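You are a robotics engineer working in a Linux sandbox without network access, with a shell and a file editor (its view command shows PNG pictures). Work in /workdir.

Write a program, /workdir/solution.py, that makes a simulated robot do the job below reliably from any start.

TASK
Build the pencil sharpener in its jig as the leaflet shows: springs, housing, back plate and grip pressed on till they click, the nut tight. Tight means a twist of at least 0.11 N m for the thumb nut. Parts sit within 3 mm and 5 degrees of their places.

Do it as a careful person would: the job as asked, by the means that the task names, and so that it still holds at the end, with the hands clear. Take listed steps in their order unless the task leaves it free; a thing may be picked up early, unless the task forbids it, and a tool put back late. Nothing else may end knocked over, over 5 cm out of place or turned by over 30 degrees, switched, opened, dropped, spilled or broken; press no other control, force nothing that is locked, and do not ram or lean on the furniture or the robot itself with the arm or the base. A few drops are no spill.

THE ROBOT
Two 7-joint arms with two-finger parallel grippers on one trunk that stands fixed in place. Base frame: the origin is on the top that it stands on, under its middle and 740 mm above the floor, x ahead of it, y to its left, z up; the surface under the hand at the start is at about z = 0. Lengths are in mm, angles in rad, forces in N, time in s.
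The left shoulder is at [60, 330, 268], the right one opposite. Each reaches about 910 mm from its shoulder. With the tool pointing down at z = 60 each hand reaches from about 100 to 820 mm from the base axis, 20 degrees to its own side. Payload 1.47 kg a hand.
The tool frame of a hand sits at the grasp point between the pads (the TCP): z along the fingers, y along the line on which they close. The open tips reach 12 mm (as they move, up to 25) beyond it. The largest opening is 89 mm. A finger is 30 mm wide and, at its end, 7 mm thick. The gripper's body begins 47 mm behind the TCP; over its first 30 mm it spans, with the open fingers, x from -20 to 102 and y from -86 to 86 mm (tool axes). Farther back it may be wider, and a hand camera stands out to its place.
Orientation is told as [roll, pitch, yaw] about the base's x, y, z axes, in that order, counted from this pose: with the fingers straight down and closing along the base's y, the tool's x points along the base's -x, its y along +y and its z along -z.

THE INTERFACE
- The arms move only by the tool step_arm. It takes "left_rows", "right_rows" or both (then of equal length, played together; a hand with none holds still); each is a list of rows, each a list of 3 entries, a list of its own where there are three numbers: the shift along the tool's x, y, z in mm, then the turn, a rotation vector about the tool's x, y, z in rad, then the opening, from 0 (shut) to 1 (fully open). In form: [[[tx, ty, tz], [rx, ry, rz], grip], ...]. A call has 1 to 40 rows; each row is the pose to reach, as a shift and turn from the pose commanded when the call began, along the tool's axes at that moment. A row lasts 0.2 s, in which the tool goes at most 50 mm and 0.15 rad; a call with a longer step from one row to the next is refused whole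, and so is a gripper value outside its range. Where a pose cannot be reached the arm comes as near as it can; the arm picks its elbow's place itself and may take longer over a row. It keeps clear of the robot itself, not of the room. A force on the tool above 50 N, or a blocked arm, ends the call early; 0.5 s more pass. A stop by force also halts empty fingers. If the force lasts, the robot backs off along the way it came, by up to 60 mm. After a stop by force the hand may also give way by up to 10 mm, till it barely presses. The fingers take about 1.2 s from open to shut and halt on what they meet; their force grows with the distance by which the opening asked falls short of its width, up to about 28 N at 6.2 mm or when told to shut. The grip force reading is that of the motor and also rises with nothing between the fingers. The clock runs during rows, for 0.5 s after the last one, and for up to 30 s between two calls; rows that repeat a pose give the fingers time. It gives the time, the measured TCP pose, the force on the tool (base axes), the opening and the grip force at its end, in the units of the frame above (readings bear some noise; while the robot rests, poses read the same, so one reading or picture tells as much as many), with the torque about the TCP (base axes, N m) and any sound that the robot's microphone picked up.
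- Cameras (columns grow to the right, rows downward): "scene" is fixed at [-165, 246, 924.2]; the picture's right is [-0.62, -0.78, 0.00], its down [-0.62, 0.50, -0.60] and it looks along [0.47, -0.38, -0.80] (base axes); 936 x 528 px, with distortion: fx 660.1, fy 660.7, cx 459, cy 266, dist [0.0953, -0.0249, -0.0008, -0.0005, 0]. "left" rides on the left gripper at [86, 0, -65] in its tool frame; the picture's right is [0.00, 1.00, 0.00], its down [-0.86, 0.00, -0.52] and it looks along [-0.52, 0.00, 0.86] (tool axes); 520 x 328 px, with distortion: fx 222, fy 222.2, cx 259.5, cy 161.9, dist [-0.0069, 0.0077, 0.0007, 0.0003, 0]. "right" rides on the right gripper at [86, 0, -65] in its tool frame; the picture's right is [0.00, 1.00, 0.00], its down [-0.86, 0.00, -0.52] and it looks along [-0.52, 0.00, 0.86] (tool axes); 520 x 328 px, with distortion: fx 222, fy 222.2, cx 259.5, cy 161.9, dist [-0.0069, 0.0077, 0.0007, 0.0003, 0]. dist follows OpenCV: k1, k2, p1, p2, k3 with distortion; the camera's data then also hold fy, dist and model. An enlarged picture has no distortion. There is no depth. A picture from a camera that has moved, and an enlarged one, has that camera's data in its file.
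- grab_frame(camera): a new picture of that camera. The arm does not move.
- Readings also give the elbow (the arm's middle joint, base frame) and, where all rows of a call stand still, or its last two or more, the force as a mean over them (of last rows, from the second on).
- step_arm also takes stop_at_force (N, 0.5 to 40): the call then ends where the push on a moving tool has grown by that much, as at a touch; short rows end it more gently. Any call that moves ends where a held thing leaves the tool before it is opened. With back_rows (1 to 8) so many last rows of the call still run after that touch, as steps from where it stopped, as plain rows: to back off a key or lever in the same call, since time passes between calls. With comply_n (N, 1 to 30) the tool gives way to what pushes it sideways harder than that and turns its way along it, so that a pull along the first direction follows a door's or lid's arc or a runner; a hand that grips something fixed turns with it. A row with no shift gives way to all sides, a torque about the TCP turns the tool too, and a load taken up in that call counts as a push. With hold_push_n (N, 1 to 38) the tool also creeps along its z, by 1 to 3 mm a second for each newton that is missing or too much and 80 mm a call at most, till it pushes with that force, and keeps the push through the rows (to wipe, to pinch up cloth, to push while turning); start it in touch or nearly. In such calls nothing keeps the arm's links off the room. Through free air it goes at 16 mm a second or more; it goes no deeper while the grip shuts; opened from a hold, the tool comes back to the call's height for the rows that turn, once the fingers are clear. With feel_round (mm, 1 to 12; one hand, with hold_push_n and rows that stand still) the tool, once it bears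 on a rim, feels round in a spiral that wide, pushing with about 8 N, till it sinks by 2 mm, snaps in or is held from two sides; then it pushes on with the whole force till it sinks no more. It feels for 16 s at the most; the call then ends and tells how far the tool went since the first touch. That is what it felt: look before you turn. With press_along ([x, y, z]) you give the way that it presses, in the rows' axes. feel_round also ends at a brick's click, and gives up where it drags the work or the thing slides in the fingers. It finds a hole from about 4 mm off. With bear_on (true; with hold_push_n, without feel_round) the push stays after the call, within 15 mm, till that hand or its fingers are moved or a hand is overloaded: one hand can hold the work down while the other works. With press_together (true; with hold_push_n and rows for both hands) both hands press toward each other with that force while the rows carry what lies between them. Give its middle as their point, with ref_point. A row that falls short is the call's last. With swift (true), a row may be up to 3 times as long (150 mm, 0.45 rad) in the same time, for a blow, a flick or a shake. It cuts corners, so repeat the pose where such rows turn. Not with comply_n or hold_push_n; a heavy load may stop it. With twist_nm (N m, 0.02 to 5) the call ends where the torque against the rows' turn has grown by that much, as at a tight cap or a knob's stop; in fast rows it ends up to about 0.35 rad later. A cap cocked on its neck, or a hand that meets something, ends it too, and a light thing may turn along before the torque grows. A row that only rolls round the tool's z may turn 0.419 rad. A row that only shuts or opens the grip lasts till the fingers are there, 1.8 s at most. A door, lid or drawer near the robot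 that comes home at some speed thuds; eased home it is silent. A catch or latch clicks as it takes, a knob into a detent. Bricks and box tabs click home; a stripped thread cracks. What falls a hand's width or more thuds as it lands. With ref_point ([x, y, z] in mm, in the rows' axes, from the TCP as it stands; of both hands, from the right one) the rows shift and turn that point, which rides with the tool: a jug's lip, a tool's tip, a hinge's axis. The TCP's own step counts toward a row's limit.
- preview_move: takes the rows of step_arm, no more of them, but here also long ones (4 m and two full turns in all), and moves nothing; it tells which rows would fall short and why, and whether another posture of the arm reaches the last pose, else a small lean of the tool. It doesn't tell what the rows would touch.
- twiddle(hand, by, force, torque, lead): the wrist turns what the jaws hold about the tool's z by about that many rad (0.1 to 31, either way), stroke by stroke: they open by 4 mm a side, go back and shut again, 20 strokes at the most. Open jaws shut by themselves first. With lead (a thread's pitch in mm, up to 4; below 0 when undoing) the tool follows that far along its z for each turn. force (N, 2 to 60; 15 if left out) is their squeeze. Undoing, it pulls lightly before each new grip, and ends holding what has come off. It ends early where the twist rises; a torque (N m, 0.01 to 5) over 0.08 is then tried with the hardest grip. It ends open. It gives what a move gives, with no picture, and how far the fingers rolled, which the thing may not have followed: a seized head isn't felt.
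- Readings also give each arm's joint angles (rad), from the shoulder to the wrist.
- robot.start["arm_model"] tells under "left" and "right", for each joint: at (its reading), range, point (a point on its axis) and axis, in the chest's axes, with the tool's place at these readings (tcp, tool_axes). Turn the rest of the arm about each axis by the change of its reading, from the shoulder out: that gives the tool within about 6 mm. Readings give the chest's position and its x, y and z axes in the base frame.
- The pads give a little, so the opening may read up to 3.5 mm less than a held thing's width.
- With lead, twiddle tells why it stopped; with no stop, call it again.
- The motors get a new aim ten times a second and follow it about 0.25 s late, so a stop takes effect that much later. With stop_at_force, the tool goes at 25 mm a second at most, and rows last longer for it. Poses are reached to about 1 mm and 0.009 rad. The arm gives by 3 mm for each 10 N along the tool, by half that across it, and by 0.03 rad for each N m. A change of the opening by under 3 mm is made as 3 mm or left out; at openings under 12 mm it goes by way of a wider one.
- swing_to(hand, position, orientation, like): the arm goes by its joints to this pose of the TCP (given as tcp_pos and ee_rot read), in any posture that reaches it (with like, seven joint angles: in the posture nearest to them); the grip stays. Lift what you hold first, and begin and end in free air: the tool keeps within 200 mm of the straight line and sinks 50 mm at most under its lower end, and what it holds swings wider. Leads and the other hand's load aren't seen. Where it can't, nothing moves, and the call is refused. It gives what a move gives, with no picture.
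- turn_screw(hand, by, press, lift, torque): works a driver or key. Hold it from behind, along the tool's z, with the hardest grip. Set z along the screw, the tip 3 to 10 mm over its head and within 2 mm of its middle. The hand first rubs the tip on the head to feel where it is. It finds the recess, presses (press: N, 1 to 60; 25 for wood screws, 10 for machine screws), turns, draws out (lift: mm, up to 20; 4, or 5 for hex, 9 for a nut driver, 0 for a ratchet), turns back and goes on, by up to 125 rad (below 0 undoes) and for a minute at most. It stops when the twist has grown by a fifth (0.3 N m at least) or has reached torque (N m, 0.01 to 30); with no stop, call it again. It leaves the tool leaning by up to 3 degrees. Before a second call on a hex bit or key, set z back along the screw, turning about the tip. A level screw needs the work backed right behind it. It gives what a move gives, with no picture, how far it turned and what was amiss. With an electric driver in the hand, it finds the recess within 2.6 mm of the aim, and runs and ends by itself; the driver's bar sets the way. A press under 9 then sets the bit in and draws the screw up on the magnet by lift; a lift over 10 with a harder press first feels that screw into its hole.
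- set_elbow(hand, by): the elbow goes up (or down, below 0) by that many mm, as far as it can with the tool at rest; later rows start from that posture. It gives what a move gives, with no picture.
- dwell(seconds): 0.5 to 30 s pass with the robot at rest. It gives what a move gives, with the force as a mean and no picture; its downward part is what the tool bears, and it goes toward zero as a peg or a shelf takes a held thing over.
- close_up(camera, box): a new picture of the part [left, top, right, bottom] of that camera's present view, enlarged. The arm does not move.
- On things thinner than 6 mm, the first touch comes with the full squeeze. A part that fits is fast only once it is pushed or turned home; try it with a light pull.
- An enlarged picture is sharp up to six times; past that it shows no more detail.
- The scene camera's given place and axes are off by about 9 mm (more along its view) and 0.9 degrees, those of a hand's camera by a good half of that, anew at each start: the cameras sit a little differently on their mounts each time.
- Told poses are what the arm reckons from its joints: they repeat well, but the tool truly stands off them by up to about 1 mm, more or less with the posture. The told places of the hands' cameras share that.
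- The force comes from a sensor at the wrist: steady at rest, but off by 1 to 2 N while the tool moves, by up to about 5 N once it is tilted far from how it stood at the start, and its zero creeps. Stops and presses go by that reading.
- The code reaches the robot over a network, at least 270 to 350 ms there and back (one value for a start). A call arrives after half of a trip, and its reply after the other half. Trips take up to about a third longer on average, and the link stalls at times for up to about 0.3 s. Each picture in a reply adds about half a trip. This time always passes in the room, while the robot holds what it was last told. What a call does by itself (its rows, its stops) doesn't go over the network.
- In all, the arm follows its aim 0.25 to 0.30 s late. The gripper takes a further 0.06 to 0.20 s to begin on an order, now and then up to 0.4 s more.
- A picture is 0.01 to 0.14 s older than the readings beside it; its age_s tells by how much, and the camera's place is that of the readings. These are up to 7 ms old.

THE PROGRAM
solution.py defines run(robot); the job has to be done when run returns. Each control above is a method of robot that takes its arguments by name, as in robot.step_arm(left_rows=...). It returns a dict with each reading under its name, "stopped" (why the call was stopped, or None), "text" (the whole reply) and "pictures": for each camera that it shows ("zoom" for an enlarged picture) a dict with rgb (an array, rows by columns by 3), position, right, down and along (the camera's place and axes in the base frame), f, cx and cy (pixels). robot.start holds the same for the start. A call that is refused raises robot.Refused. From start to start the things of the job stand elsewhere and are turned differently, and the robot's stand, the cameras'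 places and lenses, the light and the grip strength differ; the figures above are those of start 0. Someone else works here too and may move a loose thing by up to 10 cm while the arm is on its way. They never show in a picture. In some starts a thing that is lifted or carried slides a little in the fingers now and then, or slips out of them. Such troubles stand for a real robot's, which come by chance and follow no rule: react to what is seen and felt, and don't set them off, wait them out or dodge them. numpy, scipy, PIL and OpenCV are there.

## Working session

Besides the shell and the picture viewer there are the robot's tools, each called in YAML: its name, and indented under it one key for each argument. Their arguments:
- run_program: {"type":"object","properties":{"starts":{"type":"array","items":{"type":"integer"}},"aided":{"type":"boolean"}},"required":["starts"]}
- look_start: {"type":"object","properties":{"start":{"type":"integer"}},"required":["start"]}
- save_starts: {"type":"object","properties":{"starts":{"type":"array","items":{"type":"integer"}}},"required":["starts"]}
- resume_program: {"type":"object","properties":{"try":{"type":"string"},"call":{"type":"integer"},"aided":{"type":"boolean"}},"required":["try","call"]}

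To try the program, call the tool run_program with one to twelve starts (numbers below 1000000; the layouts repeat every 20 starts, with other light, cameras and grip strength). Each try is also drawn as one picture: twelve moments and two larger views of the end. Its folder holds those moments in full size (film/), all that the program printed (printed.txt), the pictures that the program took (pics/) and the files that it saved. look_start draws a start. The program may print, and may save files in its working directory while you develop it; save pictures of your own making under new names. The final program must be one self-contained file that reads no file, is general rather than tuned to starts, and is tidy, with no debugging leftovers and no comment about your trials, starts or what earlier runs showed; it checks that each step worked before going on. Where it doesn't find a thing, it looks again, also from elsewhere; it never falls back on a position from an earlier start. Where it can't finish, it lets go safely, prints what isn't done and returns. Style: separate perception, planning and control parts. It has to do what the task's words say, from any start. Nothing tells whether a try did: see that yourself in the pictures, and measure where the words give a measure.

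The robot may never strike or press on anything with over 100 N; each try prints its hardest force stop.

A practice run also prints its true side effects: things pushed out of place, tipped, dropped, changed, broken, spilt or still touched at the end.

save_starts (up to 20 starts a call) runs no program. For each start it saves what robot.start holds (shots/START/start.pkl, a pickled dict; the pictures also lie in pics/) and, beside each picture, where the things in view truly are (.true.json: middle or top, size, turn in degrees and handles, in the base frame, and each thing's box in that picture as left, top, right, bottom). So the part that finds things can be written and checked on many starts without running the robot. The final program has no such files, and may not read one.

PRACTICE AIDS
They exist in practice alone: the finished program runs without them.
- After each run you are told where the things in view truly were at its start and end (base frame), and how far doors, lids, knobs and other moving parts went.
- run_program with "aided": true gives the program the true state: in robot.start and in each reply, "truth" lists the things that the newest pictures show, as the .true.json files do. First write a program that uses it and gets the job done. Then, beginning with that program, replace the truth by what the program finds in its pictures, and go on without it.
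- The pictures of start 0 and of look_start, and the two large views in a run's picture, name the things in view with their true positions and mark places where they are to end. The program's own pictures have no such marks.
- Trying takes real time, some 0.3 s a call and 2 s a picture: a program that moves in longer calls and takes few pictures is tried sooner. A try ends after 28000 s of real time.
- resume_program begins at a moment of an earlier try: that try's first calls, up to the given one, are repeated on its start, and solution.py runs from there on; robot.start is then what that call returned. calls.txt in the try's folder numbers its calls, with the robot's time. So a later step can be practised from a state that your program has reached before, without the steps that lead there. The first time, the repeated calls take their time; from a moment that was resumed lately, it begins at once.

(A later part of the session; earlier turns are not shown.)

```bash
cd /workdir; cat src/40_plan.py
```

```text
# =============================================================================
# Planning
# =============================================================================


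def polar(base, hand):
    """A hand pose about an arm's base: radius, azimuth, height, turn (0 with the camera outermost) and lean."""
    dx, dy = hand[:2, 3] - base
    azimuth, heading = np.arctan2(dy, dx), yaw_of(hand)
    turn, lean = wrap(heading - azimuth - np.pi), lean_of(flat(yaw=-heading) @ hand)
    return np.array([np.hypot(dx, dy), azimuth, hand[2, 3], turn, lean])


def from_polar(base, radius, azimuth, z, turn=0.0, lean=0.0):
    return flat(*base, 0, azimuth) @ flat(radius, 0, z, np.pi + turn) @ leaning(lean)


def turned(base, pose, turn):
    """An upright hand at that pose's place, with this turn."""
    return from_polar(base, *polar(base, pose)[:3], turn)


def drawn_back(hand, height):
    return hand @ flat(z=height / hand[2, 2])


def over_table(hand, opening):
    """The hand's pose, raised if any of the hand would be under the table's top."""
    lowest = apply(hand, [(x, 0, box[4]) for box in hand_boxes(opening) for x in box[:2]])[:, 2].min()
    return shifted(hand, dz=max(0.0, TABLE_HEIGHT - lowest))


def finger_tips(hand, opening):
    across = [side * (opening / 2 + thickness) for side in (-1, 1) for thickness in (0, 7)]
    return apply(hand, list(product((-PAD_HALF_WIDTH, PAD_HALF_WIDTH), across, [-finger_reach(opening)])))


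class Kinematics:
    """An arm's joints.  The arm is always kept with its elbow straight above the line from its base to its wrist."""

    FREE = [0, 1, 3, 4, 5, 6]
    SHOULDER, ELBOW, WRIST = 1, 3, 5

    def __init__(self, model, chest):
        self.rest, self.limits = np.array(model["at"]), np.array(model["range"])
        self.points, self.axes = np.add(model["point"], chest), unit(np.array(model["axis"]))
        hand_axes = Rotation.from_matrix(np.transpose(model["tool_axes"]) * TOOL_AXES).as_matrix()
        self.hand = rigid(hand_axes, np.add(model["tcp"], chest))
        self.base = self.points[0, :2]

    def chain(self, angles):
        """The hand's pose, and each joint's place and axis."""
        pose, points, axes = np.eye(4), [], []
        turns = Rotation.from_rotvec(self.axes * np.c_[angles - self.rest]).as_matrix()
        for point, axis, turn in zip(self.points, self.axes, turns):
            points.append(apply(pose, point))
            axes.append(pose[:3, :3] @ axis)
            pose = pose @ rigid(turn, point - turn @ point)
        return pose @ self.hand, np.array(points), np.array(axes)

    def skeleton(self, angles):
        """Points along the arm from the shoulder to the hand, and lastly the elbow's motor, which stands out to one side."""
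        hand, points, axes = self.chain(angles)
        knots = [*points[[self.SHOULDER, self.ELBOW, self.WRIST]], *apply(hand, [(0, 0, 220), (-60, 0, 80), (0, 0, 30)])]
        links = [np.linspace(a, b, 8) for a, b in zip(knots, knots[1:])]
        return np.vstack([*links, points[self.ELBOW] - 75 * axes[self.ELBOW]])

    def solve(self, goal, overbend=0.0):
        """The joint angles for a hand pose, or None; the elbow may be taken to bend that much beyond its limit."""
        _, azimuth, _, turn, _ = polar(self.base, goal)
        angles = np.array([azimuth * np.sign(self.axes[0, 2]), 0.0, 0.0, 2.0, 0.0, 1.15, 0.0])
        angles[6] = turn * np.sign(self.chain(angles)[2][6, 2])
        for _ in range(40):
            pose, points, axes = self.chain(angles)
            miss = np.r_[goal[:3, 3] - pose[:3, 3], 300 * to_vector(goal @ inverse(pose))[3:]]
            if np.abs(miss).max() < 0.2:
                angles[[4, 6]] = wrap(angles[[4, 6]])
                highest = self.limits[:, 1] + overbend * np.eye(7)[self.ELBOW]
                return angles if ((angles > self.limits[:, 0] + 0.02) & (angles < highest - 0.02)).all() else None
            jacobian = np.c_[np.cross(axes, pose[:3, 3] - points), 300 * axes][self.FREE].T
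            step = jacobian.T @ np.linalg.solve(jacobian @ jacobian.T + 100 * np.eye(6), miss)
            angles[self.FREE] += step / max(1.0, 3 * np.abs(step).max())
        return None


class Obstacles:
    """Points that a hand has to keep away from, given in clouds with a margin each."""

    def __init__(self, clouds):
        self.points = np.vstack([points for points, _ in clouds])
        self.margins = np.concatenate([np.full(len(points), margin) for points, margin in clouds])

    def room(self, boxes, hands, enough=10.0):
        """The least distance beyond the margins from a hand at any of these poses; its boxes are taller than any thing.

        A hand that leans far is tried higher up as well, as it might pass under the points.
        """
        boxes = np.array(boxes)
        low, high = boxes[:, [0, 2, 4]], boxes[:, [1, 3, 4]] + (0, 0, 150)
        least = enough
        for hand in (shifted(hand, dz=dz) for hand in hands for dz in range(0, 1 if tilt_of(hand) < 0.7 else 61, 15)):
            local = apply(inverse(hand), self.points)
            near = np.maximum(low.min(0) - local, local - high.max(0)).max(1) < self.margins + least
            if near.any():
                outside = np.maximum(low - local[near, None], local[near, None] - high).clip(0)
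                gaps = np.linalg.norm(outside, axis=2).min(1)
                least = min(least, float((gaps - self.margins[near] - (gaps == 0)).min()))
            if least < 0:
                break
        return least

    def spare(self, skeleton, radius=55.0):
        """Whether an arm's links between the elbow and the hand keep clear of all but its own shoulder."""
        links = skeleton[8:24]
        off_shoulder = np.linalg.norm(self.points[:, :2] - skeleton[0, :2], axis=1) > 100
        tall = off_shoulder & (self.points[:, 2] > min(200, links[:, 2].min() - 100))
        return bool((np.linalg.norm(links[:, None] - self.points[tall], axis=2) - self.margins[tall] > radius).all())


def gap_to(points, boxes, hand):
    """The least distance from a hand to points that it may reach under."""
    return Obstacles([(apply(inverse(hand), points), 0.0)]).room(boxes, [flat()])


class Way:
    """From where a hand is to a goal: straight moves up to a height, stops round the arm's base, straight moves down.

    To get past the trunk, the hand may go round in a lane: tucked in or stretched out, at a given radius from the base.
    """

    def __init__(self, arm, goal, height, lane, allowed):
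        self.base, self.height, self.lane, self.allowed, self.slow = arm.base, height, lane, allowed, False
        self.rise, self.descent = self.ramp(arm.aim), self.ramp(goal)[::-1]
        first, last = polar(self.base, self.rise[-1]), polar(self.base, self.descent[0])
        self.places = np.linspace(first, last, 2 + int(abs(last[1] - first[1]) / 1.2))
        if lane:
            self.places = np.array([first, *((lane, *place[1:]) for place in self.places), last])
        self.stops = [from_polar(self.base, *place) for place in self.places]

    def ramp(self, hand):
        """From a pose up to where the arm can swing; near its base or far from it, the hand backs out the way it points."""
        radius, azimuth, z, turn, lean = polar(self.base, hand)
        height = max(z, self.height)
        if 260 < radius < 670:
            lifted = shifted(hand, dz=min(height - z, 120))
        else:
            lifted = drawn_back(hand, min(height - z, 40 if radius < 670 else 20))
        radius, turn = np.clip(polar(self.base, lifted)[0], 260, 700 - 0.4 * height), np.clip(turn, -2.95, 2.95)
        top = from_polar(self.base, radius, azimuth, height, turn, lean if 0 < lean < 0.65 else 0.0)
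        return [lifted if self.allowed(lifted) else hand, top]

    def slowed(self, bulge, turn):
        """The same way by close stops for straight moves, bulging to one side; the hand takes this turn for them."""
        places = np.vstack([self.places[0], *(np.linspace(a, b, 6)[1:] for a, b in zip(self.places, self.places[1:]))])
        side = unit((self.stops[-1] - self.stops[0])[[1, 0], 3] * (1, -1))
        bulges = np.outer(bulge * np.sin(np.linspace(0, np.pi, len(places))), side)
        stops = [turned(self.base, shifted(from_polar(self.base, *place), *aside), turn) @ leaning(place[4])
                 for place, aside in zip(places, bulges)]
        way = copy(self)
        way.stops, way.slow = [self.stops[0], *stops, self.stops[-1]], True
        return way

    def risk(self, things, load):
        """Grows with the height, with the length, and most with the stretch on which the part hangs over other things."""
        points = np.array([(stop @ load.held)[:2, 3] for stop in steps_along(self.stops[1:-1], 10, 9)])
        over = things.query(points)[0] < min(load.pick.part.shape.radius, 40) + 12
        return self.height + np.linalg.norm(np.diff(points, axis=0), axis=1) @ (over[1:] + 0.15)


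@dataclass
class Pick:
    """A way to take a part; turn is that between the part as it lies and its look-alike that the grasp refers to."""
    arm: object
    part: Part
    grasp: Grasp
    turn: float
    to_fit: bool
    cost: float

    def hand(self, pose):
        return pose @ flat(yaw=self.turn) @ self.grasp.hand

    def hover(self, pose, top):
        """The hand drawn back from its grasp, with the tips well over that height."""
        hand = self.hand(pose)
        return drawn_back(hand, top + 25 - finger_tips(hand, self.grasp.width)[:, 2].min())


@dataclass
class Load:
    """A part in a hand: how it was taken, its pose in the hand's frame then and now, and how often it was tried in its seat.

    doubt is how much lower it may hang if the camera has lost track of it.  bumped tells that it met something over the table.
    barred are the lanes in which straight moves didn't get through.
    """
    pick: Pick
    taken: np.ndarray
    held: np.ndarray
    tries: int = 0
    doubt: float = 0.0
    bumped: bool = False
    barred: list = field(default_factory=list)

    @property
    def ready(self):
        """Whether the part is held as it has to be to be fitted.  The spindle, which can't stand, is fitted as it is held."""
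        if self.pick.part is SPINDLE:
            return tilt_of(SPINDLE.stance(self.held)) < 0.3
        slide = self.held @ self.pick.grasp.hand
        spot = inverse(self.pick.grasp.hand) @ flat(self.pick.grasp.x, self.pick.grasp.y, self.pick.grasp.tip)
        askew = self.doubt or tilt_of(slide) > 0.1 or distance(slide @ spot, spot) > 3.5
        return self.pick.to_fit and self.tries < 2 and not askew

    @property
    def pose(self):
        return self.pick.arm.pose @ self.held

    @property
    def box(self):
        corners = apply(self.held, self.pick.part.shape.corners)
        (x0, y0, z0), (x1, y1, _) = corners.min(0), corners.max(0)
        return x0, x1, y0, y1, z0 - self.doubt

    def hand_for(self, pose):
        """The hand's pose that brings the part there; the hand stays upright unless the part has tipped in it."""
        return pose @ inverse(self.held if tilt_of(self.held) > 0.03 else upright(self.held))


def awkwardness(part, grasp):
    """The cost of a grasp on a standing part.  The more the pads' edge slants, the higher up it crosses the part's middle."""
    missed = (PAD_HALF_WIDTH - grasp.aside) * np.tan(grasp.lean)
    return (0.7 * (grasp.width < 10) + 3 * grasp.lean + (grasp.gape - 12) / 150
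            + max(0.0, missed - 1.5) / 2 + 2 * max(0.0, grasp.tip + missed + 2.5 - part.shape.height))


def rescues(part, pose):
    """Grasps for a part that has fallen over; the more upright and gently it can be set down, the less they cost."""
    ways, costs, floor = [], [], max(TABLE_HEIGHT, part.shape.heights(pose).min())

    def frames(spot, *depths):
        heights = sorted({max(floor, spot[2, 3] - depth) for depth in depths})
        return [inverse(pose) @ flat(*spot[:2, 3], z, yaw_of(spot)) for z in heights]

    for waist in part.waists:
        spot = pose @ flat(waist.x, waist.y, waist.tip, waist.yaw)
        if abs(spot[2, 1]) < 0.27:
            ways += [Grasp(0, 0, 0.6, waist.width, 0, aside, lean, gape, frame)
                     for frame in frames(spot, 6, 14, 20) for gape in (12, 5)
                     for lean, aside in ((-1.1, -16), (0.47, 13), (0.65, 13), (0, 0), (0, 13), (0, -13))]
    if (part.turns == ROUND or part is HOUSING) and abs(pose[2, 2]) < 0.2:
        middle = apply(pose, part.shape.middle)
        lengthwise, = frames(flat(*middle[:2], part.shape.heights(pose).max(), np.arctan2(-pose[0, 2], pose[1, 2])), 23)
        ways += [Grasp(0, 0, 0.6, part.shape.height, yaw, aside, 0, 8, lengthwise)
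                 for yaw in (0, np.pi) for aside in (0, 14, -14)]
    for grasp in ways:
        stance = part.stance(inverse(grasp.hand))
        drop = distance(over_table(stance @ grasp.hand, grasp.width), stance @ grasp.hand)
        costs.append(2 * tilt_of(stance) + drop / 10 - grasp.gape / 10 + (pose @ grasp.frame)[2, 3] / 10)
    return list(zip(ways, np.subtract(costs, min(costs, default=0))))


class Planner:
    """Chooses grasps, ways, places to look from and places to set a part down."""

    # Lean, aside and gape of a grasp.  Wide open, the fingers reach farther round the robot's base.
    SLANTS = ([(lean, aside, 12)
               for lean, aside in ((0, 0), (0.15, 8), (0.3, 12), (0.45, 13), (0.6, 14), (0.3, 7), (0.36, 4), (0.4, 1))]
              + [(0.5, aside, gape) for aside in (12, 10.5, 9, 8, 7, 6, 4.5, 3, 1, -1) for gape in (45, 90)]
              + [(0.3, 2, 90), (0.25, -2, 90)])
    MOST_TURN, OVERBEND = 2.85, 0.135

    def __init__(self, world, builder, helper):
        self.world, self.builder, self.helper = world, builder, helper
        self.refused, self.bumps, self.parking, self.parked = [], [], {}, {}
        for arm in (builder, helper):
            self.choose_parking(arm)

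    def choose_parking(self, arm):
        """Finds a pose high up and inside the work area for an arm to wait in."""
        for azimuth in (0, 0.4, -0.4, 0.8, -0.8):
            self.parking[arm] = from_polar(arm.base, 260, azimuth, 600)
            self.parked[arm] = arm.joints.skeleton(arm.joints.solve(self.parking[arm]))
            if self.world.holds(self.parked[arm]):
                return

    def obstacles(self, arm, margin=0.0, without=()):
        """The things on the table, the robot's stand, and the other arm where it is parked."""
        clouds = [(shape.cloud(pose), margin) for shape, pose in self.world.bodies(*without)]
        clouds += [(shape.cloud(pose), 0.0) for shape, pose in self.world.stand]
        return Obstacles(clouds + [(self.parked[self.helper if arm is self.builder else self.builder], 60.0)])

    def has_room(self, arm, angles, obstacles):
        """Whether the elbow and the hand stay inside the work area, and the links clear of the obstacles."""
        skeleton = arm.joints.skeleton(angles)
        return self.world.holds(skeleton) and obstacles.spare(skeleton)
< truncated lines 296-327 >
...])
        return np.abs(tips).max(1).min() > 51 and np.linalg.norm(tips - (16, 0), axis=1).min() > 55

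    def route(self, arm, goal, boxes, ready, load):
        """A clear way to a pose, or None.  An empty hand takes the lowest one; a part is carried low and over bare table.

        The hand fills the boxes up to the last stop, and the ready ones from there on.
        """
        obstacles, lowest = self.obstacles(arm, 12.0), min(box[4] for box in boxes + ready)
        levels = (60, 100, 150, 220, 290)[0 if load else 1:] if LEAFLET in self.world.poses else (290,)
        allowed = partial(self.keeps_off_walls, arm)
        ways = [Way(arm, goal, level - lowest, lane, allowed) for lane in (0, 185, 235, 400) for level in levels]
        if load:
            things = cKDTree(obstacles.points[:, :2])
            slow = [way.slowed(bulge, turn) for way in ways if way.lane not in load.barred for turn in way.places[[-1, 0], 3]
                    for bulge in ([0] if way.lane else (0, 40, -40, 80, -80, 120, -120))]
            ways = sorted(slow, key=lambda way: (way.lane > 0, way.risk(things, load))) + ways
        cramped = []
        for way in ways:
            descent = way.descent[:1] + steps_along(way.descent, 30, 0.3)
            if obstacles.room(ready, descent) > 0 and self.can_swing(arm, way.stops, boxes, obstacles):
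                if obstacles.room(boxes, steps_along(way.rise, 30, 0.3)) > 0:
                    return way
                cramped.append(way)
        return max(cramped, key=lambda way: way.height, default=None)

    def can_swing(self, arm, stops, boxes, obstacles):
        """Whether the arm keeps clear as it goes by its joints from one of these poses to the next."""
        if obstacles.room(boxes, stops) <= 0:
            return False
        postures = [arm.joints.solve(stop) for stop in stops]
        if any(angles is None for angles in postures):
            return False
        passed = [angles for a, b in zip(postures, postures[1:])
                  for angles in np.linspace(a, b, 3 + int(np.abs(b - a).max() / 0.12))[1:]]
        return (obstacles.room(boxes, (arm.joints.chain(angles)[0] for angles in passed)) > 0
                and all(self.has_room(arm, angles, obstacles) for angles in passed[::-2]))

    def options(self, part, pose, to_fit):
        """All ways to take a part: by the builder as it has to be held to be fitted, or else by either arm in any way."""
        arms = [self.builder] if part is SPINDLE else [self.builder, self.helper]
        turns = np.arange(part.turns) * 2 * np.pi / part.turns
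        if part.turns == ROUND:
            turns += polar(self.builder.base, pose)[1] - yaw_of(pose)
        if tilt_of(pose) > 0.6:
            turns, holds = [0.0], [] if to_fit else [(arm, grasp, cost) for grasp, cost in rescues(part, pose) for arm in arms]
        elif to_fit or part is SPINDLE:
            seat = self.world.frame @ part.seat
            usable = [grasp for grasp in part.grasps if self.reaches(self.builder, seat @ grasp.hand)]
            holds = [(self.builder, grasp, 0.8 * rank) for rank, grasp in enumerate(usable[:1] if part.turns > 1 else usable)]
        else:
            own = [*part.handles, *part.grasps] if part.turns == 1 else part.handles or part.grasps[:1]
            grasps = [replace(grasp, lean=lean, aside=aside, gape=gape) for grasp in own for lean, aside, gape in self.SLANTS]
            holds = [(arm, grasp, awkwardness(part, grasp)) for arm in arms for grasp in grasps]
        picks = [Pick(arm, part, grasp, turn, to_fit, cost) for arm, grasp, cost in holds for turn in turns]
        for pick in picks:
            hand = pick.hand(pose)
            pick.cost += 0.25 * abs(polar(pick.arm.base, hand)[3]) + 3 * (pick.arm is self.helper)
            pick.cost += sum(0.8 for arm, refused in self.refused if arm is pick.arm and distance(refused, hand) < 70)
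            failures = sum(distance(bump, hand) < 25 and abs(bump[:3, 1] @ hand[:3, 1]) > 0.98 for bump in self.bumps)
            pick.cost += 1.5 * failures if failures < 3 else np.inf
        return sorted((pick for pick in picks if pick.cost < np.inf), key=lambda pick: pick.cost)

    def best_pick(self, part, pose, to_fit):
        """The cheapest way to take a part at that pose, a tight one costing more; None if there is none."""
        obstacles = {arm: self.obstacles(arm, without=[part]) for arm in (self.builder, self.helper)}
        itself, best = np.r_[part.shape.cloud(pose), apply(pose, part.shape.corners)], None
        for pick in self.options(part, pose, to_fit):
            if best and pick.cost > best.cost:
                break
            boxes, hands = hand_boxes(pick.grasp.opening), [pick.hand(pose), pick.hover(pose, part.shape.heights(pose).max())]
            room = obstacles[pick.arm].room(boxes, hands)
            pick.cost += 0.3 * max(0.0, 8 - room) + 2 * (pick.grasp.lean < 0 and self.by_the_body(pick.arm, hands[1]))
            if (room > 2 and (not best or pick.cost < best.cost) and gap_to(itself, boxes, hands[0]) > 1
                    and distance(over_table(hands[0], pick.grasp.width), hands[0]) < 0.5
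                    and self.can_shut(hands[0], pick.grasp.width) and self.reaches(pick.arm, hands[0], pick.grasp.opening)
                    and self.keeps_off_walls(pick.arm, hands[1])
                    and all(self.wrist_is_clear(pick.arm, hand) for hand in steps_along(hands, 50, 1))):
                best = pick
        return best

    def pick(self, part):
        pose = self.world.poses[part]
        return self.best_pick(part, pose, True) or self.best_pick(part, pose, False)

    def drags(self, part):
        """Where the builder's shut finger tips can bear on a part, each with a shift that takes it away from other things."""
        arm, skin = self.builder, apply(self.world.poses[part], part.shape.skin)
        obstacles, boxes = self.obstacles(arm, without=[part]), hand_boxes(0)
        things = cKDTree(obstacles.points[obstacles.points[:, 2] < 130, :2])

        def room_gained(shift):
            return sum(things.query(skin[::9, :2] + share * shift)[0].clip(0, 70).mean() for share in (0.25, 0.5, 1))

        shifts = sorted(circle(0, 0, 60), key=lambda shift: -room_gained(shift))
        spots = skin[skin[:, 2] >= [skin[near, 2].max() for near in cKDTree(skin[:, :2]).query_ball_point(skin[:, :2], 6)]]
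        spots = spots[np.argsort(-things.query(spots[:, :2])[0])][::1 + len(spots) // 12]
        for shift, spot, aside, turn in product(shifts[:8:2], spots, (0, 11, -11), sorted(np.arange(-2.5, 2.6, 0.5), key=abs)):
            start = turned(arm.base, flat(*spot), turn) @ flat(aside, 0, finger_reach(0))
            path = [shifted(start, *share * shift) for share in (0, 0.3, 0.6, 1)]
            if (gap_to(skin, boxes, shifted(start, dz=2.5)) > 0 and obstacles.room(boxes, path) > 2
                    and self.reaches(arm, path[0], 0) and self.reaches(arm, path[-1], 0)):
                yield start, shift

    def spin_for(self, load):
        """The turn from its seat with which a part goes in.  The spindle may take any, if the arm can't put it in straight."""
        arm, part = self.builder, load.pick.part
        obstacles, boxes = self.obstacles(arm), hand_boxes(load.pick.grasp.width + 5)

        def suits(spin):
            hand = load.hand_for(self.world.frame @ part.seat @ flat(yaw=spin))
            return (self.reaches(arm, hand) and self.can_stand(arm, hand, 0.1 * self.OVERBEND)
                    and obstacles.room(boxes, [hand]) > 0)

        spins = list(filter(suits, sorted(np.arange(-3, 3.1, 0.5), key=abs))) if part is SPINDLE else []
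        return spins[load.tries % len(spins)] if spins else 0.0

    def ahead(self, part):
        """The planner for the time when this part's turn has come."""
        later = copy(self)
        later.world = self.world.foreseen(part)
        return later

    def hemmed_in(self, part):
        """Whether a part that stands by the builder's base is much easier to take now than with more built next to it."""
        pose = self.world.poses.get(part, self.world.frame)
        if self.world.holder(part) is BLOCK or distance_across(pose, flat(*self.builder.base)) > 150:
            return False
        now, later = self.pick(part), self.ahead(part).pick(part)
        return now is not None and (later is None or later.cost > now.cost + 1)

    def first_to_take(self, part):
        """The part itself, or one to be moved first: one that will be hemmed in, or one that leaves no room for the fingers."""
        world, later = self.world, STEPS[STEPS.index(part) + 1:]
        first = next(filter(self.hemmed_in, later), None)
        if first or self.pick(part):
            return first or part
        for other in later:
            if other in world.poses and distance_across(world.poses[other], world.poses[part]) < other.shape.radius + 100:
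                without = copy(self)
                without.world = copy(world)
                without.world.poses = {thing: pose for thing, pose in world.poses.items() if thing is not other}
                if world.holder(other) is other and without.pick(part) and self.pick(other):
                    return other
        return part

    def kept_free(self):
        """Places where nothing is to be set down: where a hand has bumped, and round the part whose turn it is."""
        due = next(part for part in STEPS if part not in self.world.fitted)
        rings = [circle(*self.world.poses[due][:2, 3], radius) for radius in (35, 70)] if due in self.world.poses else []
        return rings + [bump[:2, 3] for bump in self.bumps]

    def spots(self, load):
        """Hand poses at which to set the held part down so that the builder can take it well; near and roomy ones first."""
        arm, part, table = load.pick.arm, load.pick.part, self.world.table
        obstacles = self.obstacles(arm)
        taken = cKDTree(np.vstack([obstacles.points[obstacles.points[:, 2] < 130, :2], *self.kept_free()]))
        cells = grid(table.min(0), table.max(0), 20)
        radii = np.linalg.norm(cells - self.builder.base, axis=1)
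        apart = np.min([np.linalg.norm(cells - pose[:2, 3], axis=1) for _, pose in self.world.stand], axis=0)
        room = taken.query(cells)[0]
        usable = (Delaunay(table).find_simplex(cells) >= 0) & (radii > 235) & (radii < 640) & (apart > 170) & (room > 25)
        costs = np.linalg.norm(cells - arm.aim[:2, 3], axis=1) - 6 * room.clip(0, 25 + part.shape.radius)
        stance, later = flat(yaw=yaw_of(arm.aim)) @ part.stance(load.held), self.ahead(part)
        middle = apply(stance, part.shape.corners).mean(0)[:2]

        @cache
        def rated(x, y, eighth):
            """The hand's pose for a place and heading, and the cost of taking the part from there."""
            pose = flat(x, y, 0, eighth * np.pi / 4) @ flat(*-middle) @ stance
            hand = over_table(load.hand_for(pose), load.pick.grasp.width)
            free = (taken.query(apply(pose, part.shape.tops)[:, :2])[0].min() > 15
                    and obstacles.room(hand_boxes(load.pick.grasp.width + 12), [hand]) > 6 and self.reaches(arm, hand))
            again = later.best_pick(part, pose, tilt_of(pose) < 0.6) if free else None
            return hand, again.cost if again else np.inf

        for dearest, count in ((0.65, 60), (1.2, 60), (2.2, 200), (3.0, 300)):
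            for cell, eighth in product(cells[usable][np.argsort(costs[usable])[:count]], (0, 1, -1, 2, -2, 3, -3, 4)):
                hand, cost = rated(*cell, eighth)
                if cost < dearest:
                    yield hand

    def viewpoints(self, cells, wanted):
        """Poses from which the builder's camera sees most of the wanted cells of the table, best first."""
        arm, options = self.builder, []
        focal, centre, _ = arm.lens
        bodies = self.world.stand + self.world.bodies(LEAFLET, *STEPS)
        for radius, azimuth in ((r, a) for r in (290, 400, 520) for a in np.arange(-2.4, 2.5, 0.4)):
            for turn in (-2.4, -1.2, 0.0, 1.2, 2.4):
                hand = from_polar(arm.base, radius, azimuth, Arm.LOOKOUT_HEIGHT, turn)
                if (apply(inverse(self.world.frame), hand[:3, 3]) < (*World.AREA[1] + 50, np.inf)).all():
                    camera = hand @ arm.mount
                    local = apply(inverse(camera), cells)
                    pixels = centre + focal * local[:, :2] / np.maximum(local[:, 2:], 1.0)
                    seen = ((pixels > (15, 15)) & (pixels < (505, 225))).all(1) & (np.linalg.norm(local, axis=1) < 640)
                    seen[seen] = ~hidden(cells[seen], camera[:3, 3], bodies)
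                    options.append((hand, seen))
        return [hand for hand, seen in sorted(options, key=lambda option: -wanted[option[1]].sum())]

    def open_places(self, arm):
        """Poses with much room round them, for a hand that finds no way on from where it is."""
        azimuth, turn = polar(arm.base, self.parking[arm])[1], np.clip(polar(arm.base, arm.aim)[3], -2.8, 2.8)
        return [from_polar(arm.base, radius, azimuth, z, turn) for z in (220, 330) for radius in (300, 400)]

    def views_round(self, arm, place):
        """For each of three sides, the poses from which an arm's camera can look at a place, near ones first."""
        radius, azimuth = polar(arm.base, place)[:2]
        return [[from_polar(arm.base, max(radius, 240), azimuth + aside, z, turn)
                 for z in (190, 250) for aside in (0, -0.25, 0.25)] for turn in (0.0, -1.9, 1.9)]

    def calibration_views(self, arm):
        """Poses round the jig that show it from all sides."""
        above = self.world.frame @ flat(-21, 0, max(160, self.world.top + 50), np.pi)
        beside = [above @ flat(0, side) for side in (-130, 130)]
        return beside + [turned(arm.base, above, turn) for turn in (-2.3, -0.75, 0.8, 2.35)]

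    def crank_stop(self):
        """The helper's way to where its shut fingers lie in the crank's path; the turn and angle of a stroke clear of it."""
        frame, helper = self.world.frame, self.helper
        for azimuth, lift in product((1.48, 1.1, 1.85, 0.7), (60, 0, 120)):
            stop = frame @ flat(yaw=azimuth) @ flat(39, 0, 100) @ leaning(-1.2) @ flat(z=finger_reach(0), yaw=-np.pi / 2)
            way = [shifted(stop @ flat(z=90), dz=lift), stop @ flat(z=90), stop]
            obstacles = self.obstacles(helper, 5.0, [JIG, *self.world.fitted])
            if (all(self.can_stand(helper, pose) for pose in way)
                    and self.can_swing(helper, [helper.aim, way[0]], hand_boxes(0), obstacles)):
                towards = wrap(yaw_of(frame) + azimuth - polar(self.builder.base, frame)[1])
                first, last = max((towards - 1.1, -2.8), (2.8, towards + 1.1), key=lambda span: span[0] - span[1])
                return way, first, min(2.2, first - last)
        return None
```

```bash
cd /workdir; sed -n 292,330p src/40_plan.py; grep -n "GRIP\b" src/15_parts.py; grep -n "sure_fallen" src/*.py | cut -c1-200; grep -n "^class Part" -A40 src/15_parts.py | cut -c1-160; cat dev/cfg.py dev/e4.py | head -70
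```

```text
    def has_room(self, arm, angles, obstacles):
        """Whether the elbow and the hand stay inside the work area, and the links clear of the obstacles."""
        skeleton = arm.joints.skeleton(angles)
        return self.world.holds(skeleton) and obstacles.spare(skeleton)

    def keeps_off_walls(self, arm, hand):
        angles = arm.joints.solve(hand, self.OVERBEND)
        return angles is None or self.world.holds(arm.joints.skeleton(angles))

    def wrist_is_clear(self, arm, hand):
        """Behind a hand that leans far, the wrist comes low enough to meet things."""
        angles = arm.joints.solve(hand, self.OVERBEND) if tilt_of(hand) > 0.7 else None
        return angles is None or self.obstacles(arm, 32.0).spare(arm.joints.skeleton(angles))

    def can_stand(self, arm, hand, overbend=0.0):
        angles = arm.joints.solve(hand, overbend)
        return angles is not None and self.has_room(arm, angles, self.obstacles(arm, without=self.world.poses))

    def reaches(self, arm, hand, opening=30.0):
        """Near its base an arm gets a little farther in than its usual posture allows; the tips are kept off the bases."""
        if any(np.linalg.norm(finger_tips(hand, opening) - (*each.base, 58), axis=1).min() < 82 for each in self.parked):
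            return False
        refused = [pose for who, pose in self.refused if who is arm]
        if any(distance(hand, pose) < 12 and np.trace(hand @ inverse(pose)) > 3.995 for pose in refused):
            return False
        return (abs(polar(arm.base, hand)[3]) < self.MOST_TURN and self.can_stand(arm, hand, self.OVERBEND)
                and self.wrist_is_clear(arm, hand))

    def by_the_body(self, arm, hand):
        """Whether a hand or its wrist is close to the trunk or to the other arm's base."""
        others = [pose for _, pose in self.world.stand if distance_across(pose, flat(*arm.base)) > 1]
        return any(distance_across(hand @ flat(z=z), pose) < 220 for z in (0, 200) for pose in others)

    def can_shut(self, hand, width):
        """Whether the finger tips, which come forward as they shut, stay off the arms' feet: squares that bulge in front."""
        tips = np.vstack([finger_tips(hand, width)[:, :2] - each.base for each in self.parked])
        return np.abs(tips).max(1).min() > 51 and np.linalg.norm(tips - (16, 0), axis=1).min() > 55

    def route(self, arm, goal, boxes, ready, load):
348:GRIP = Part("grip", grip_shape(), ROUND, flat(-CRANK_LENGTH, 0, 107.5), [(20, CRANK)], grasps(0, 0, 10, 17, ways=4),
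350:STEPS = [CHUCK, FRONT, *SPRINGS, BUSH, DRAWER, SPINDLE, ROLLER, RING, HOUSING, BACK, COLLAR, CRANK, NUT, GRIP]
352:TURNING = [SPINDLE, ROLLER, CRANK, NUT, GRIP]
src/15_parts.py:279:    sure: the score from which on a search counts as having found it.  sure_fallen: the same for a close look after a fall.
src/15_parts.py:296:    sure_fallen: float = 0.6
src/15_parts.py:330:              grasps(0, 0, 32, 42, np.pi / 2), sure=0.42, sure_fallen=0.4)
src/15_parts.py:332:               grasps(0, 0, 50, 8, ways=12), leeway=6, sure_fallen=0.4, leans=(-0.4, 0.7))
src/60_job.py:150:        while best.score < part.sure_fallen and (views := next(lookouts, None)):
src/60_job.py:153:            if hint.score < 0.5 * part.sure_fallen:
src/60_job.py:161:            if again.score > max(0.9 * best.score, 0.5 * part.sure_fallen):
src/60_job.py:163:        if best.score > 0.65 * part.sure_fallen:
269:class Part:
270-    """A thing on the table, and for the sharpener's parts how it is taken and fitted.
271-
272-    turns: in how many ways it looks the same when turned.  seat: its place in the jig's frame.
273-    halts: the heights above the seat at which it is lined up, each with the part that it has to meet.
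274-    grasps: how it is held to be fitted, best first.  handles: how else it may be held to be moved.
275-    rest: the height above the seat at which it comes to a stop, or is let go if the fingers have no room lower down.
276-    leeway: how much higher it may stop and still count as in.
277-    peek: how far the hand stands back along its x at a halt, so that the part doesn't hide what it has to meet.
278-    touch: the force at which its last descent is stopped.
279-    sure: the score from which on a search counts as having found it.  sure_fallen: the same for a close look after a fall.
280-    leans: between which angles the hand may lean as it puts the part down.
281-    """
282-    name: str
283-    shape: Shape
284-    turns: int = 1
285-    seat: np.ndarray = None
286-    halts: list = ()
287-    grasps: list = ()
288-    handles: list = ()
289-    rest: float = 0.0
290-    leeway: float = 1.4
291-    slides_home: bool = False
292-    clicks: bool = False
293-    peek: float = 0.0
294-    touch: float = 5.0
295-    sure: float = 0.55
296-    sure_fallen: float = 0.6
297-    leans: tuple = (-1.2, 0.7)
298-
299-    @property
300-    def waists(self):
301-        """Where it is taken when it has fallen over; a round part near the top of its widest stretch."""
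302-        if self.turns == ROUND:
303-            top = max(self.shape.prisms, key=lambda prism: (prism.corner_max[0], prism.high)).high
304-            return grasps(0, 0, top - 5, self.grasps[0].width, ways=12)
305-        return [replace(grasp, tip=grasp.tip + 10) for grasp in (*self.handles, *self.grasps)]
306-
307-    def stance(self, held):
308-        """How it is set down by a hand that holds it so and has no heading: as near to upright as the hand can lean."""
309-        x, y, z = held[:3, :3] @ self.shape.rests[:, 2, :3].T
SEED=7; MODES={SPINDLE:'BB-',NUT:'BA--',HOUSING:'B---'}; RMODES='--------B'; FMODES='-------B'; CAP=3300; UPTO=None

# experiment: let parts fall during their carry, and see whether they are recovered
def hook(job):
    r=G['r']; rnd=np.random.default_rng(int(abs(sum(r.start['right_tcp_pos'])*10))+SEED); f0=job.fit; done=set()
    plan={p:rnd.choice(list(MODES.get(p,RMODES if p.turns==ROUND else FMODES))) for p in STEPS}
    if r.start['right_tcp_pos'][1]>0: plan={p:'-' for p in STEPS}
    log('PLAN',{p.name:str(m) for p,m in plan.items() if m!='-'})
    def fit():
        load=job.load; arm=job.arm; part=load.pick.part; W=job.world; mode=plan[part]
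        if part in done or mode=='-': return f0()
        done.add(part); height,base=part.halts[0]; target=W.target(part,base,height)
        hover=load.hand_for(shifted(target,dz=max(height+10,W.top+18-target[2,3])))
        if mode=='A':
            job.travel_to_any(arm,(shifted(h,dz=50) for h in job.planner.spots(load)))
            for lean in(-1.0,0.7):
                g=arm.aim@leaning(lean); g=shifted(g,dz=12-min(part.shape.heights(g@load.held).min(),finger_tips(g,20)[:,2].min()))
                if job.planner.obstacles(arm,5.).room(hand_boxes(arm.opening+12),[g])>0 and arm.can_follow([g]): arm.go([g]); break
            arm.open_to(arm.opening+12)
        elif mode=='B':
            go0=arm.go
            def go(poses,**k):
                if len(poses)<4 or 'stop_at_force' in k: return go0(poses,**k)
                path=steps_along([arm.aim,*poses],24,.14); far=[i for i,p in enumerate(path) if distance_across(p@load.held,W.frame@flat(-21))>120 and i<38] or [0]
                n=rnd.choice(far); path=path[:n+3]; rows=arm.rows(path); g=(arm.opening+12)/FULL_OPENING
                for q in rows[arm.side+'_rows'][n:]: q[2]=g
                arm.call('step_arm',**rows); arm.aim=arm.pose; arm.grip=g; arm.load_width=None; log('DROP B',part.name,load.pose[:3,3]); raise Setback('dropped on purpose')
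            arm.go=go
            try: job.travel(arm,hover)
            finally: del arm.go
            return f0()
        else:
            job.travel(arm,hover)
            if mode=='D': job.line_up(height,base,0.0)
            arm.open_to(arm.opening+12)
        log('DROP',mode,part.name,load.pose[:3,3]); raise Setback('dropped on purpose')
    job.fit=fit
    if globals().get('UPTO'): job.todo=job.todo[:[n for n,_ in job.todo].index(UPTO)]
```

```bash
cd /workdir; awk '/== fit the ring/,0' runs/061_start283/log.txt | cut -c1-200 | head -70
```

```text
== fit the ring gear call 410 t 701.8 real 913 cpu 113 pics 128
   # 414 swing_to REFUSED it found no way there; nothing moved
   # 416 swing_to REFUSED it found no way there; nothing moved
   # 418 swing_to REFUSED it found no way there; nothing moved
   # 420 swing_to REFUSED it found no way there; nothing moved
   approach left FETCH [166.99  -1.67  58.71  -1.53   0.3 ] w56 aside12 lean0.3 c4.3 t737.9
  098 locate ring gear 0.66 [-1.1 -0.7 -0.1|0.000 -0.000 -0.007] True truth[-0.8 -0.3 -0.3] yaw -94.0 tilt 0
  099 locate ring gear 0.63 [0.2 -0.1 -0.0|0.000 -0.000 0.011] True truth[-0.8 -0.4 -0.3] yaw -94.0 tilt 0
  100 locate_held ring gear 0.60 (firm 0.60 loose 0.60) [0.3 0.2 -0.6|0.004 0.000 0.007]  truth[-1.  -0.5 -0.3] yaw -94.0 tilt 0
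  101 locate_held ring gear 0.63 (firm 0.63 loose 0.64) [0.4 0.1 -0.7|0.004 0.000 0.003]  truth[-0.4  0.3 -0.5] yaw -94.0 tilt 0
   grasp w 56.5 now 56.5 F[-0.7 -0.5 -0.5]
  102 locate_held ring gear 0.63 (firm 0.63 loose 0.63) [0.4 0.1 -0.7|0.004 0.000 0.005]  truth[-0.4  0.3 -0.5] yaw -94.0 tilt 0
   # 448 step_arm touch  [299.6, -228.6, 599.9] t 768.3
   set_down [224.02  -1.25  62.2   -1.96   0.3 ]
   approach right fit [453.25   1.42  57.02   0.08  -0.  ] w42 aside0.0 lean0.0 c0.0 t790.4
  103 locate ring gear 0.66 [-1.1 -1.7 -0.2|0.000 0.000 -0.004] True truth[ 0.5  0.1 -0.2] yaw -94.0 tilt 0
  104 locate ring gear 0.64 [0.5 -0.2 -0.1|0.000 -0.000 0.000] True truth[ 0.4  0.6 -0.2] yaw -94.0 tilt 0
  105 locate_held ring gear 0.64 (firm 0.64 loose 0.65) [0.1 -0.5 -0.4|0.005 -0.007 -0.002]  truth[1.1 0.8 0.1] yaw -94.0 tilt 0
   # 466 step_arm stopped in row 1 (right hand): the held thing left the tool; the commanded pose is now the measured one  [125.7, 117.8, 60.6] t 798.8
!! Setback in 'fit the ring gear': the part slipped out of the fingers. call 466
   # 477 swing_to REFUSED it found no way there; nothing moved
   seek ring gear 0.80 [125.26 118.59]
   seek_fallen 106 ring gear 0.80 at [125.26 118.59   0.4 ] tilt 0.00 views 6 truth[ 0.7 -0.6 -0.4] yaw -98.0 tilt 0
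   approach right fit [453.33   1.43  57.02   0.    -0.  ] w42 aside0.0 lean0.0 c0.0 t852.5
  107 locate ring gear 0.10 [1.0 -1.5 0.0|0.000 0.000 -0.024] False truth[-31.6 -34.   -0.4] yaw -98.0 tilt 0
!! Setback in 'fit the ring gear': the ring gear isn't where it was. call 488
   seek ring gear 0.80 [87.63 84.75]
   seek_fallen 108 ring gear 0.80 at [87.49 84.72 -0.18] tilt 0.01 views 6 truth[0.5 0.3 0.2] yaw -98.0 tilt 0
   approach right FETCH [420.38   1.5   60.31  -0.37   0.29] w42 aside12 lean0.3 c1.0 t904.0
  109 locate ring gear 0.71 [-0.4 0.5 0.1|0.000 -0.000 0.005] True truth[0.7 0.9 0.1] yaw -98.0 tilt 0
  110 locate ring gear 0.67 [0.2 0.2 0.2|0.000 -0.000 0.004] True truth[ 0.9  0.8 -0.1] yaw -98.0 tilt 0
  111 locate_held ring gear 0.65 (firm 0.65 loose 0.64) [-0.4 -0.3 0.2|-0.004 -0.003 -0.003]  truth[ 0.3  0.7 -0.2] yaw -98.0 tilt 0
  112 locate_held ring gear 0.60 (firm 0.60 loose 0.60) [-0.4 -0.3 0.1|-0.005 -0.004 -0.008]  truth[ 0.3  0.4 -0.4] yaw -98.0 tilt 0
   grasp w 40.5 now 40.5 F[ 0.1 -0.1  0.5]
  113 locate_held ring gear 0.61 (firm 0.61 loose 0.61) [-0.3 -0.3 0.1|-0.005 -0.004 -0.008]  truth[ 0.4  0.4 -0.4] yaw -98.0 tilt 0
   # 517 swing_to REFUSED it found no way there; nothing moved
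   LAPSE 519 [422.84   1.5   94.13   1.29   0.29] -> [452.     1.41  94.13   1.29   0.3 ] at [398.35   1.4   93.9    0.1    0.3 ] ['[5.3 7.6 -1.6|-0.005 -0.001 -0.016]', '[10.7 15.1 -3.2|-0.010 -0.001
   LAPSE 520 [434.5    1.46  94.13   1.29   0.29] -> [452.     1.41  94.13   1.29   0.3 ] at [383.46   1.33  94.1    0.11   0.29] ['[5.4 7.6 -1.6|-0.005 -0.001 -0.016]', '[11.1 15.2 -3.4|-0.010 -0.001
   LAPSE 521 [440.34   1.45  94.13   1.29   0.29] -> [452.     1.41  94.13   1.29   0.3 ] at [374.31   1.29  93.7    0.12   0.29] ['[5.5 7.6 -1.7|-0.005 -0.001 -0.016]', '[11.3 15.2 -3.4|-0.010 -0.001
   SHORT [422.84   1.5   94.13   1.29   0.29] -> [452.     1.41  94.13   1.29   0.3 ] at [374.31   1.29  93.7    0.12   0.29] J [ 1.31  0.11 -0.    2.29 -0.04  1.03 -0.08] time_s: 923.5 left_tcp_pos: 
   LAPSE 522 [442.58   1.44  94.13   1.29   0.3 ] -> [442.58   1.44 134.13   1.29   0.3 ] at [374.35   1.29 134.2    0.12   0.3 ] ['[5.8 -0.0 19.1|0.000 0.000 0.000]', '[11.6 -0.0 38.3|0.000 0.000 0.0
   LAPSE 523 [442.58   1.44 134.13   1.29   0.3 ] -> [442.58   1.44 134.13   1.29   0.3 ] at [374.13   1.29 133.9    0.12   0.3 ] ['[0.0 -0.0 -0.0|0.000 -0.000 -0.000]'] [] time_s: 926.9 | right_tcp_p
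   LAPSE 524 [442.58   1.44 134.13   1.29   0.3 ] -> [442.58   1.44 134.13   1.29   0.3 ] at [374.23   1.29 133.9    0.12   0.3 ] ['[0.0 -0.0 0.0|0.000 -0.000 -0.000]'] [] time_s: 927.9 | right_tcp_po
   SHORT [442.58   1.44  94.13   1.29   0.3 ] -> [442.58   1.44 134.13   1.29   0.3 ] at [374.23   1.29 133.9    0.12   0.3 ] J [ 1.31  0.04  0.01  2.25 -0.04  1.15 -0.08] time_s: 927.9 left_tcp_pos: 
   LAPSE 525 [442.58   1.44 134.13   1.29   0.3 ] -> [442.58   1.44 134.13   1.29   0.3 ] at [374.23   1.29 133.9    0.12   0.3 ] ['[0.0 0.0 0.0|0.000 0.000 0.000]', '[0.0 -0.0 -0.0|0.000 -0.000 -0.00
   LAPSE 526 [442.58   1.44 134.13   1.29   0.3 ] -> [442.58   1.44 134.13   1.29   0.3 ] at [374.23   1.29 133.9    0.12   0.3 ] ['[0.0 -0.0 -0.0|0.000 -0.000 -0.000]'] [] time_s: 931.8 | right_tcp_p
   LAPSE 527 [442.58   1.44 134.13   1.29   0.3 ] -> [442.58   1.44 134.13   1.29   0.3 ] at [374.23   1.29 133.9    0.12   0.3 ] ['[0.0 -0.0 0.0|0.000 -0.000 -0.000]'] [] time_s: 932.9 | right_tcp_po
   SHORT [442.58   1.44 134.13   1.29   0.3 ] -> [442.58   1.44 134.13   1.29   0.3 ] at [374.23   1.29 133.9    0.12   0.3 ] J [ 1.31  0.04  0.01  2.25 -0.04  1.15 -0.08] time_s: 932.9 left_tcp_pos: 
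   LAPSE 528 [442.58   1.44 134.13   1.29   0.3 ] -> [442.58   1.44 134.13   1.29   0.3 ] at [374.23   1.29 133.9    0.12   0.3 ] ['[0.0 0.0 0.0|0.000 0.000 0.000]', '[0.0 -0.0 -0.0|0.000 -0.000 -0.00
   LAPSE 529 [442.58   1.44 134.13   1.29   0.3 ] -> [442.58   1.44 134.13   1.29   0.3 ] at [374.23   1.29 133.9    0.12   0.3 ] ['[0.0 -0.0 -0.0|0.000 -0.000 -0.000]'] [] time_s: 936.2 | right_tcp_p
   LAPSE 530 [442.58   1.44 134.13   1.29   0.3 ] -> [442.58   1.44 134.13   1.29   0.3 ] at [374.23   1.29 133.9    0.12   0.3 ] ['[0.0 -0.0 0.0|0.000 -0.000 -0.000]'] [] time_s: 937.2 | right_tcp_po
   SHORT [442.58   1.44 134.13   1.29   0.3 ] -> [442.58   1.44 134.13   1.29   0.3 ] at [374.23   1.29 133.9    0.12   0.3 ] J [ 1.31  0.04  0.01  2.25 -0.04  1.15 -0.08] time_s: 937.2 left_tcp_pos: 
   LAPSE 531 [442.58   1.44 134.13   1.29   0.3 ] -> [442.58   1.44 134.13   1.29   0.3 ] at [374.23   1.29 133.9    0.12   0.3 ] ['[0.0 0.0 0.0|0.000 0.000 0.000]', '[0.0 -0.0 0.0|0.000 -0.000 -0.000
   LAPSE 532 [442.58   1.44 134.13   1.29   0.3 ] -> [442.58   1.44 134.13   1.29   0.3 ] at [374.23   1.29 133.9    0.12   0.3 ] ['[0.0 -0.0 0.0|0.000 -0.000 -0.000]'] [] time_s: 940.3 | right_tcp_po
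   LAPSE 533 [442.58   1.44 134.13   1.29   0.3 ] -> [442.58   1.44 134.13   1.29   0.3 ] at [374.23   1.29 133.9    0.12   0.3 ] ['[0.0 -0.0 0.0|0.000 -0.000 -0.000]'] [] time_s: 941.4 | right_tcp_po
   SHORT [442.58   1.44 134.13   1.29   0.3 ] -> [442.58   1.44 134.13   1.29   0.3 ] at [374.23   1.29 133.9    0.12   0.3 ] J [ 1.31  0.04  0.01  2.25 -0.04  1.15 -0.08] time_s: 941.4 left_tcp_pos: 
   LAPSE 534 [442.58   1.44 134.13   1.29   0.3 ] -> [442.58   1.44 184.13   1.29   0.3 ] at [374.44   1.29 184.7    0.12   0.3 ] ['[4.8 -0.0 15.9|0.000 0.000 0.000]', '[9.7 -0.0 31.9|0.000 0.000 0.00
   LAPSE 535 [442.58   1.44 184.13   1.29   0.3 ] -> [442.58   1.44 184.13   1.29   0.3 ] at [374.38   1.29 184.4    0.12   0.3 ] ['[0.0 -0.0 -0.0|0.000 -0.000 -0.000]'] [] time_s: 945.5 | right_tcp_p
   LAPSE 536 [442.58   1.44 184.13   1.29   0.3 ] -> [442.58   1.44 184.13   1.29   0.3 ] at [374.47   1.29 184.5    0.12   0.3 ] ['[0.0 -0.0 0.0|0.000 -0.000 -0.000]'] [] time_s: 946.5 | right_tcp_po
   SHORT [442.58   1.44 134.13   1.29   0.3 ] -> [442.58   1.44 184.13   1.29   0.3 ] at [374.47   1.29 184.5    0.12   0.3 ] J [ 1.29 -0.03  0.02  2.17 -0.03  1.29 -0.09] time_s: 946.5 left_tcp_pos: 
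   LAPSE 537 [442.58   1.44 184.13   1.29   0.3 ] -> [442.58   1.44 184.13   1.29   0.3 ] at [374.47   1.29 184.5    0.12   0.3 ] ['[0.0 0.0 0.0|0.000 0.000 0.000]', '[0.0 -0.0 0.0|0.000 -0.000 -0.000
   LAPSE 538 [442.58   1.44 184.13   1.29   0.3 ] -> [442.58   1.44 184.13   1.29   0.3 ] at [374.47   1.29 184.5    0.12   0.3 ] ['[0.0 -0.0 0.0|0.000 -0.000 -0.000]'] [] time_s: 950.2 | right_tcp_po
   LAPSE 539 [442.58   1.44 184.13   1.29   0.3 ] -> [442.58   1.44 184.13   1.29   0.3 ] at [374.47   1.29 184.5    0.12   0.3 ] ['[0.0 -0.0 0.0|0.000 -0.000 -0.000]'] [] time_s: 951.2 | right_tcp_po
   SHORT [442.58   1.44 184.13   1.29   0.3 ] -> [442.58   1.44 184.13   1.29   0.3 ] at [374.47   1.29 184.5    0.12   0.3 ] J [ 1.29 -0.03  0.02  2.17 -0.03  1.29 -0.09] time_s: 951.2 left_tcp_pos: 
   LAPSE 540 [442.58   1.44 184.13   1.29   0.3 ] -> [442.58   1.44 184.13   1.29   0.3 ] at [374.47   1.29 184.5    0.12   0.3 ] ['[0.0 0.0 0.0|0.000 0.000 0.000]', '[0.0 -0.0 0.0|0.000 -0.000 -0.000
   LAPSE 541 [442.58   1.44 184.13   1.29   0.3 ] -> [442.58   1.44 184.13   1.29   0.3 ] at [374.47   1.29 184.5    0.12   0.3 ] ['[0.0 -0.0 -0.0|0.000 -0.000 -0.000]'] [] time_s: 954.4 | right_tcp_p
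   LAPSE 542 [442.58   1.44 184.13   1.29   0.3 ] -> [442.58   1.44 184.13   1.29   0.3 ] at [374.47   1.29 184.5    0.12   0.3 ] ['[0.0 -0.0 -0.0|0.000 -0.000 -0.000]'] [] time_s: 955.5 | right_tcp_p
   SHORT [442.58   1.44 184.13   1.29   0.3 ] -> [442.58   1.44 184.13   1.29   0.3 ] at [374.47   1.29 184.5    0.12   0.3 ] J [ 1.29 -0.03  0.02  2.17 -0.03  1.29 -0.09] time_s: 955.5 left_tcp_pos: 
   LAPSE 543 [442.58   1.44 184.13   1.29   0.3 ] -> [442.58   1.44 184.13   1.29   0.3 ] at [374.47   1.29 184.5    0.12   0.3 ] ['[0.0 0.0 0.0|0.000 0.000 0.000]', '[0.0 -0.0 0.0|0.000 -0.000 -0.000
   LAPSE 544 [442.58   1.44 184.13   1.29   0.3 ] -> [442.58   1.44 184.13   1.29   0.3 ] at [374.47   1.29 184.5    0.12   0.3 ] ['[0.0 -0.0 0.0|0.000 -0.000 -0.000]'] [] time_s: 959.1 | right_tcp_po
```

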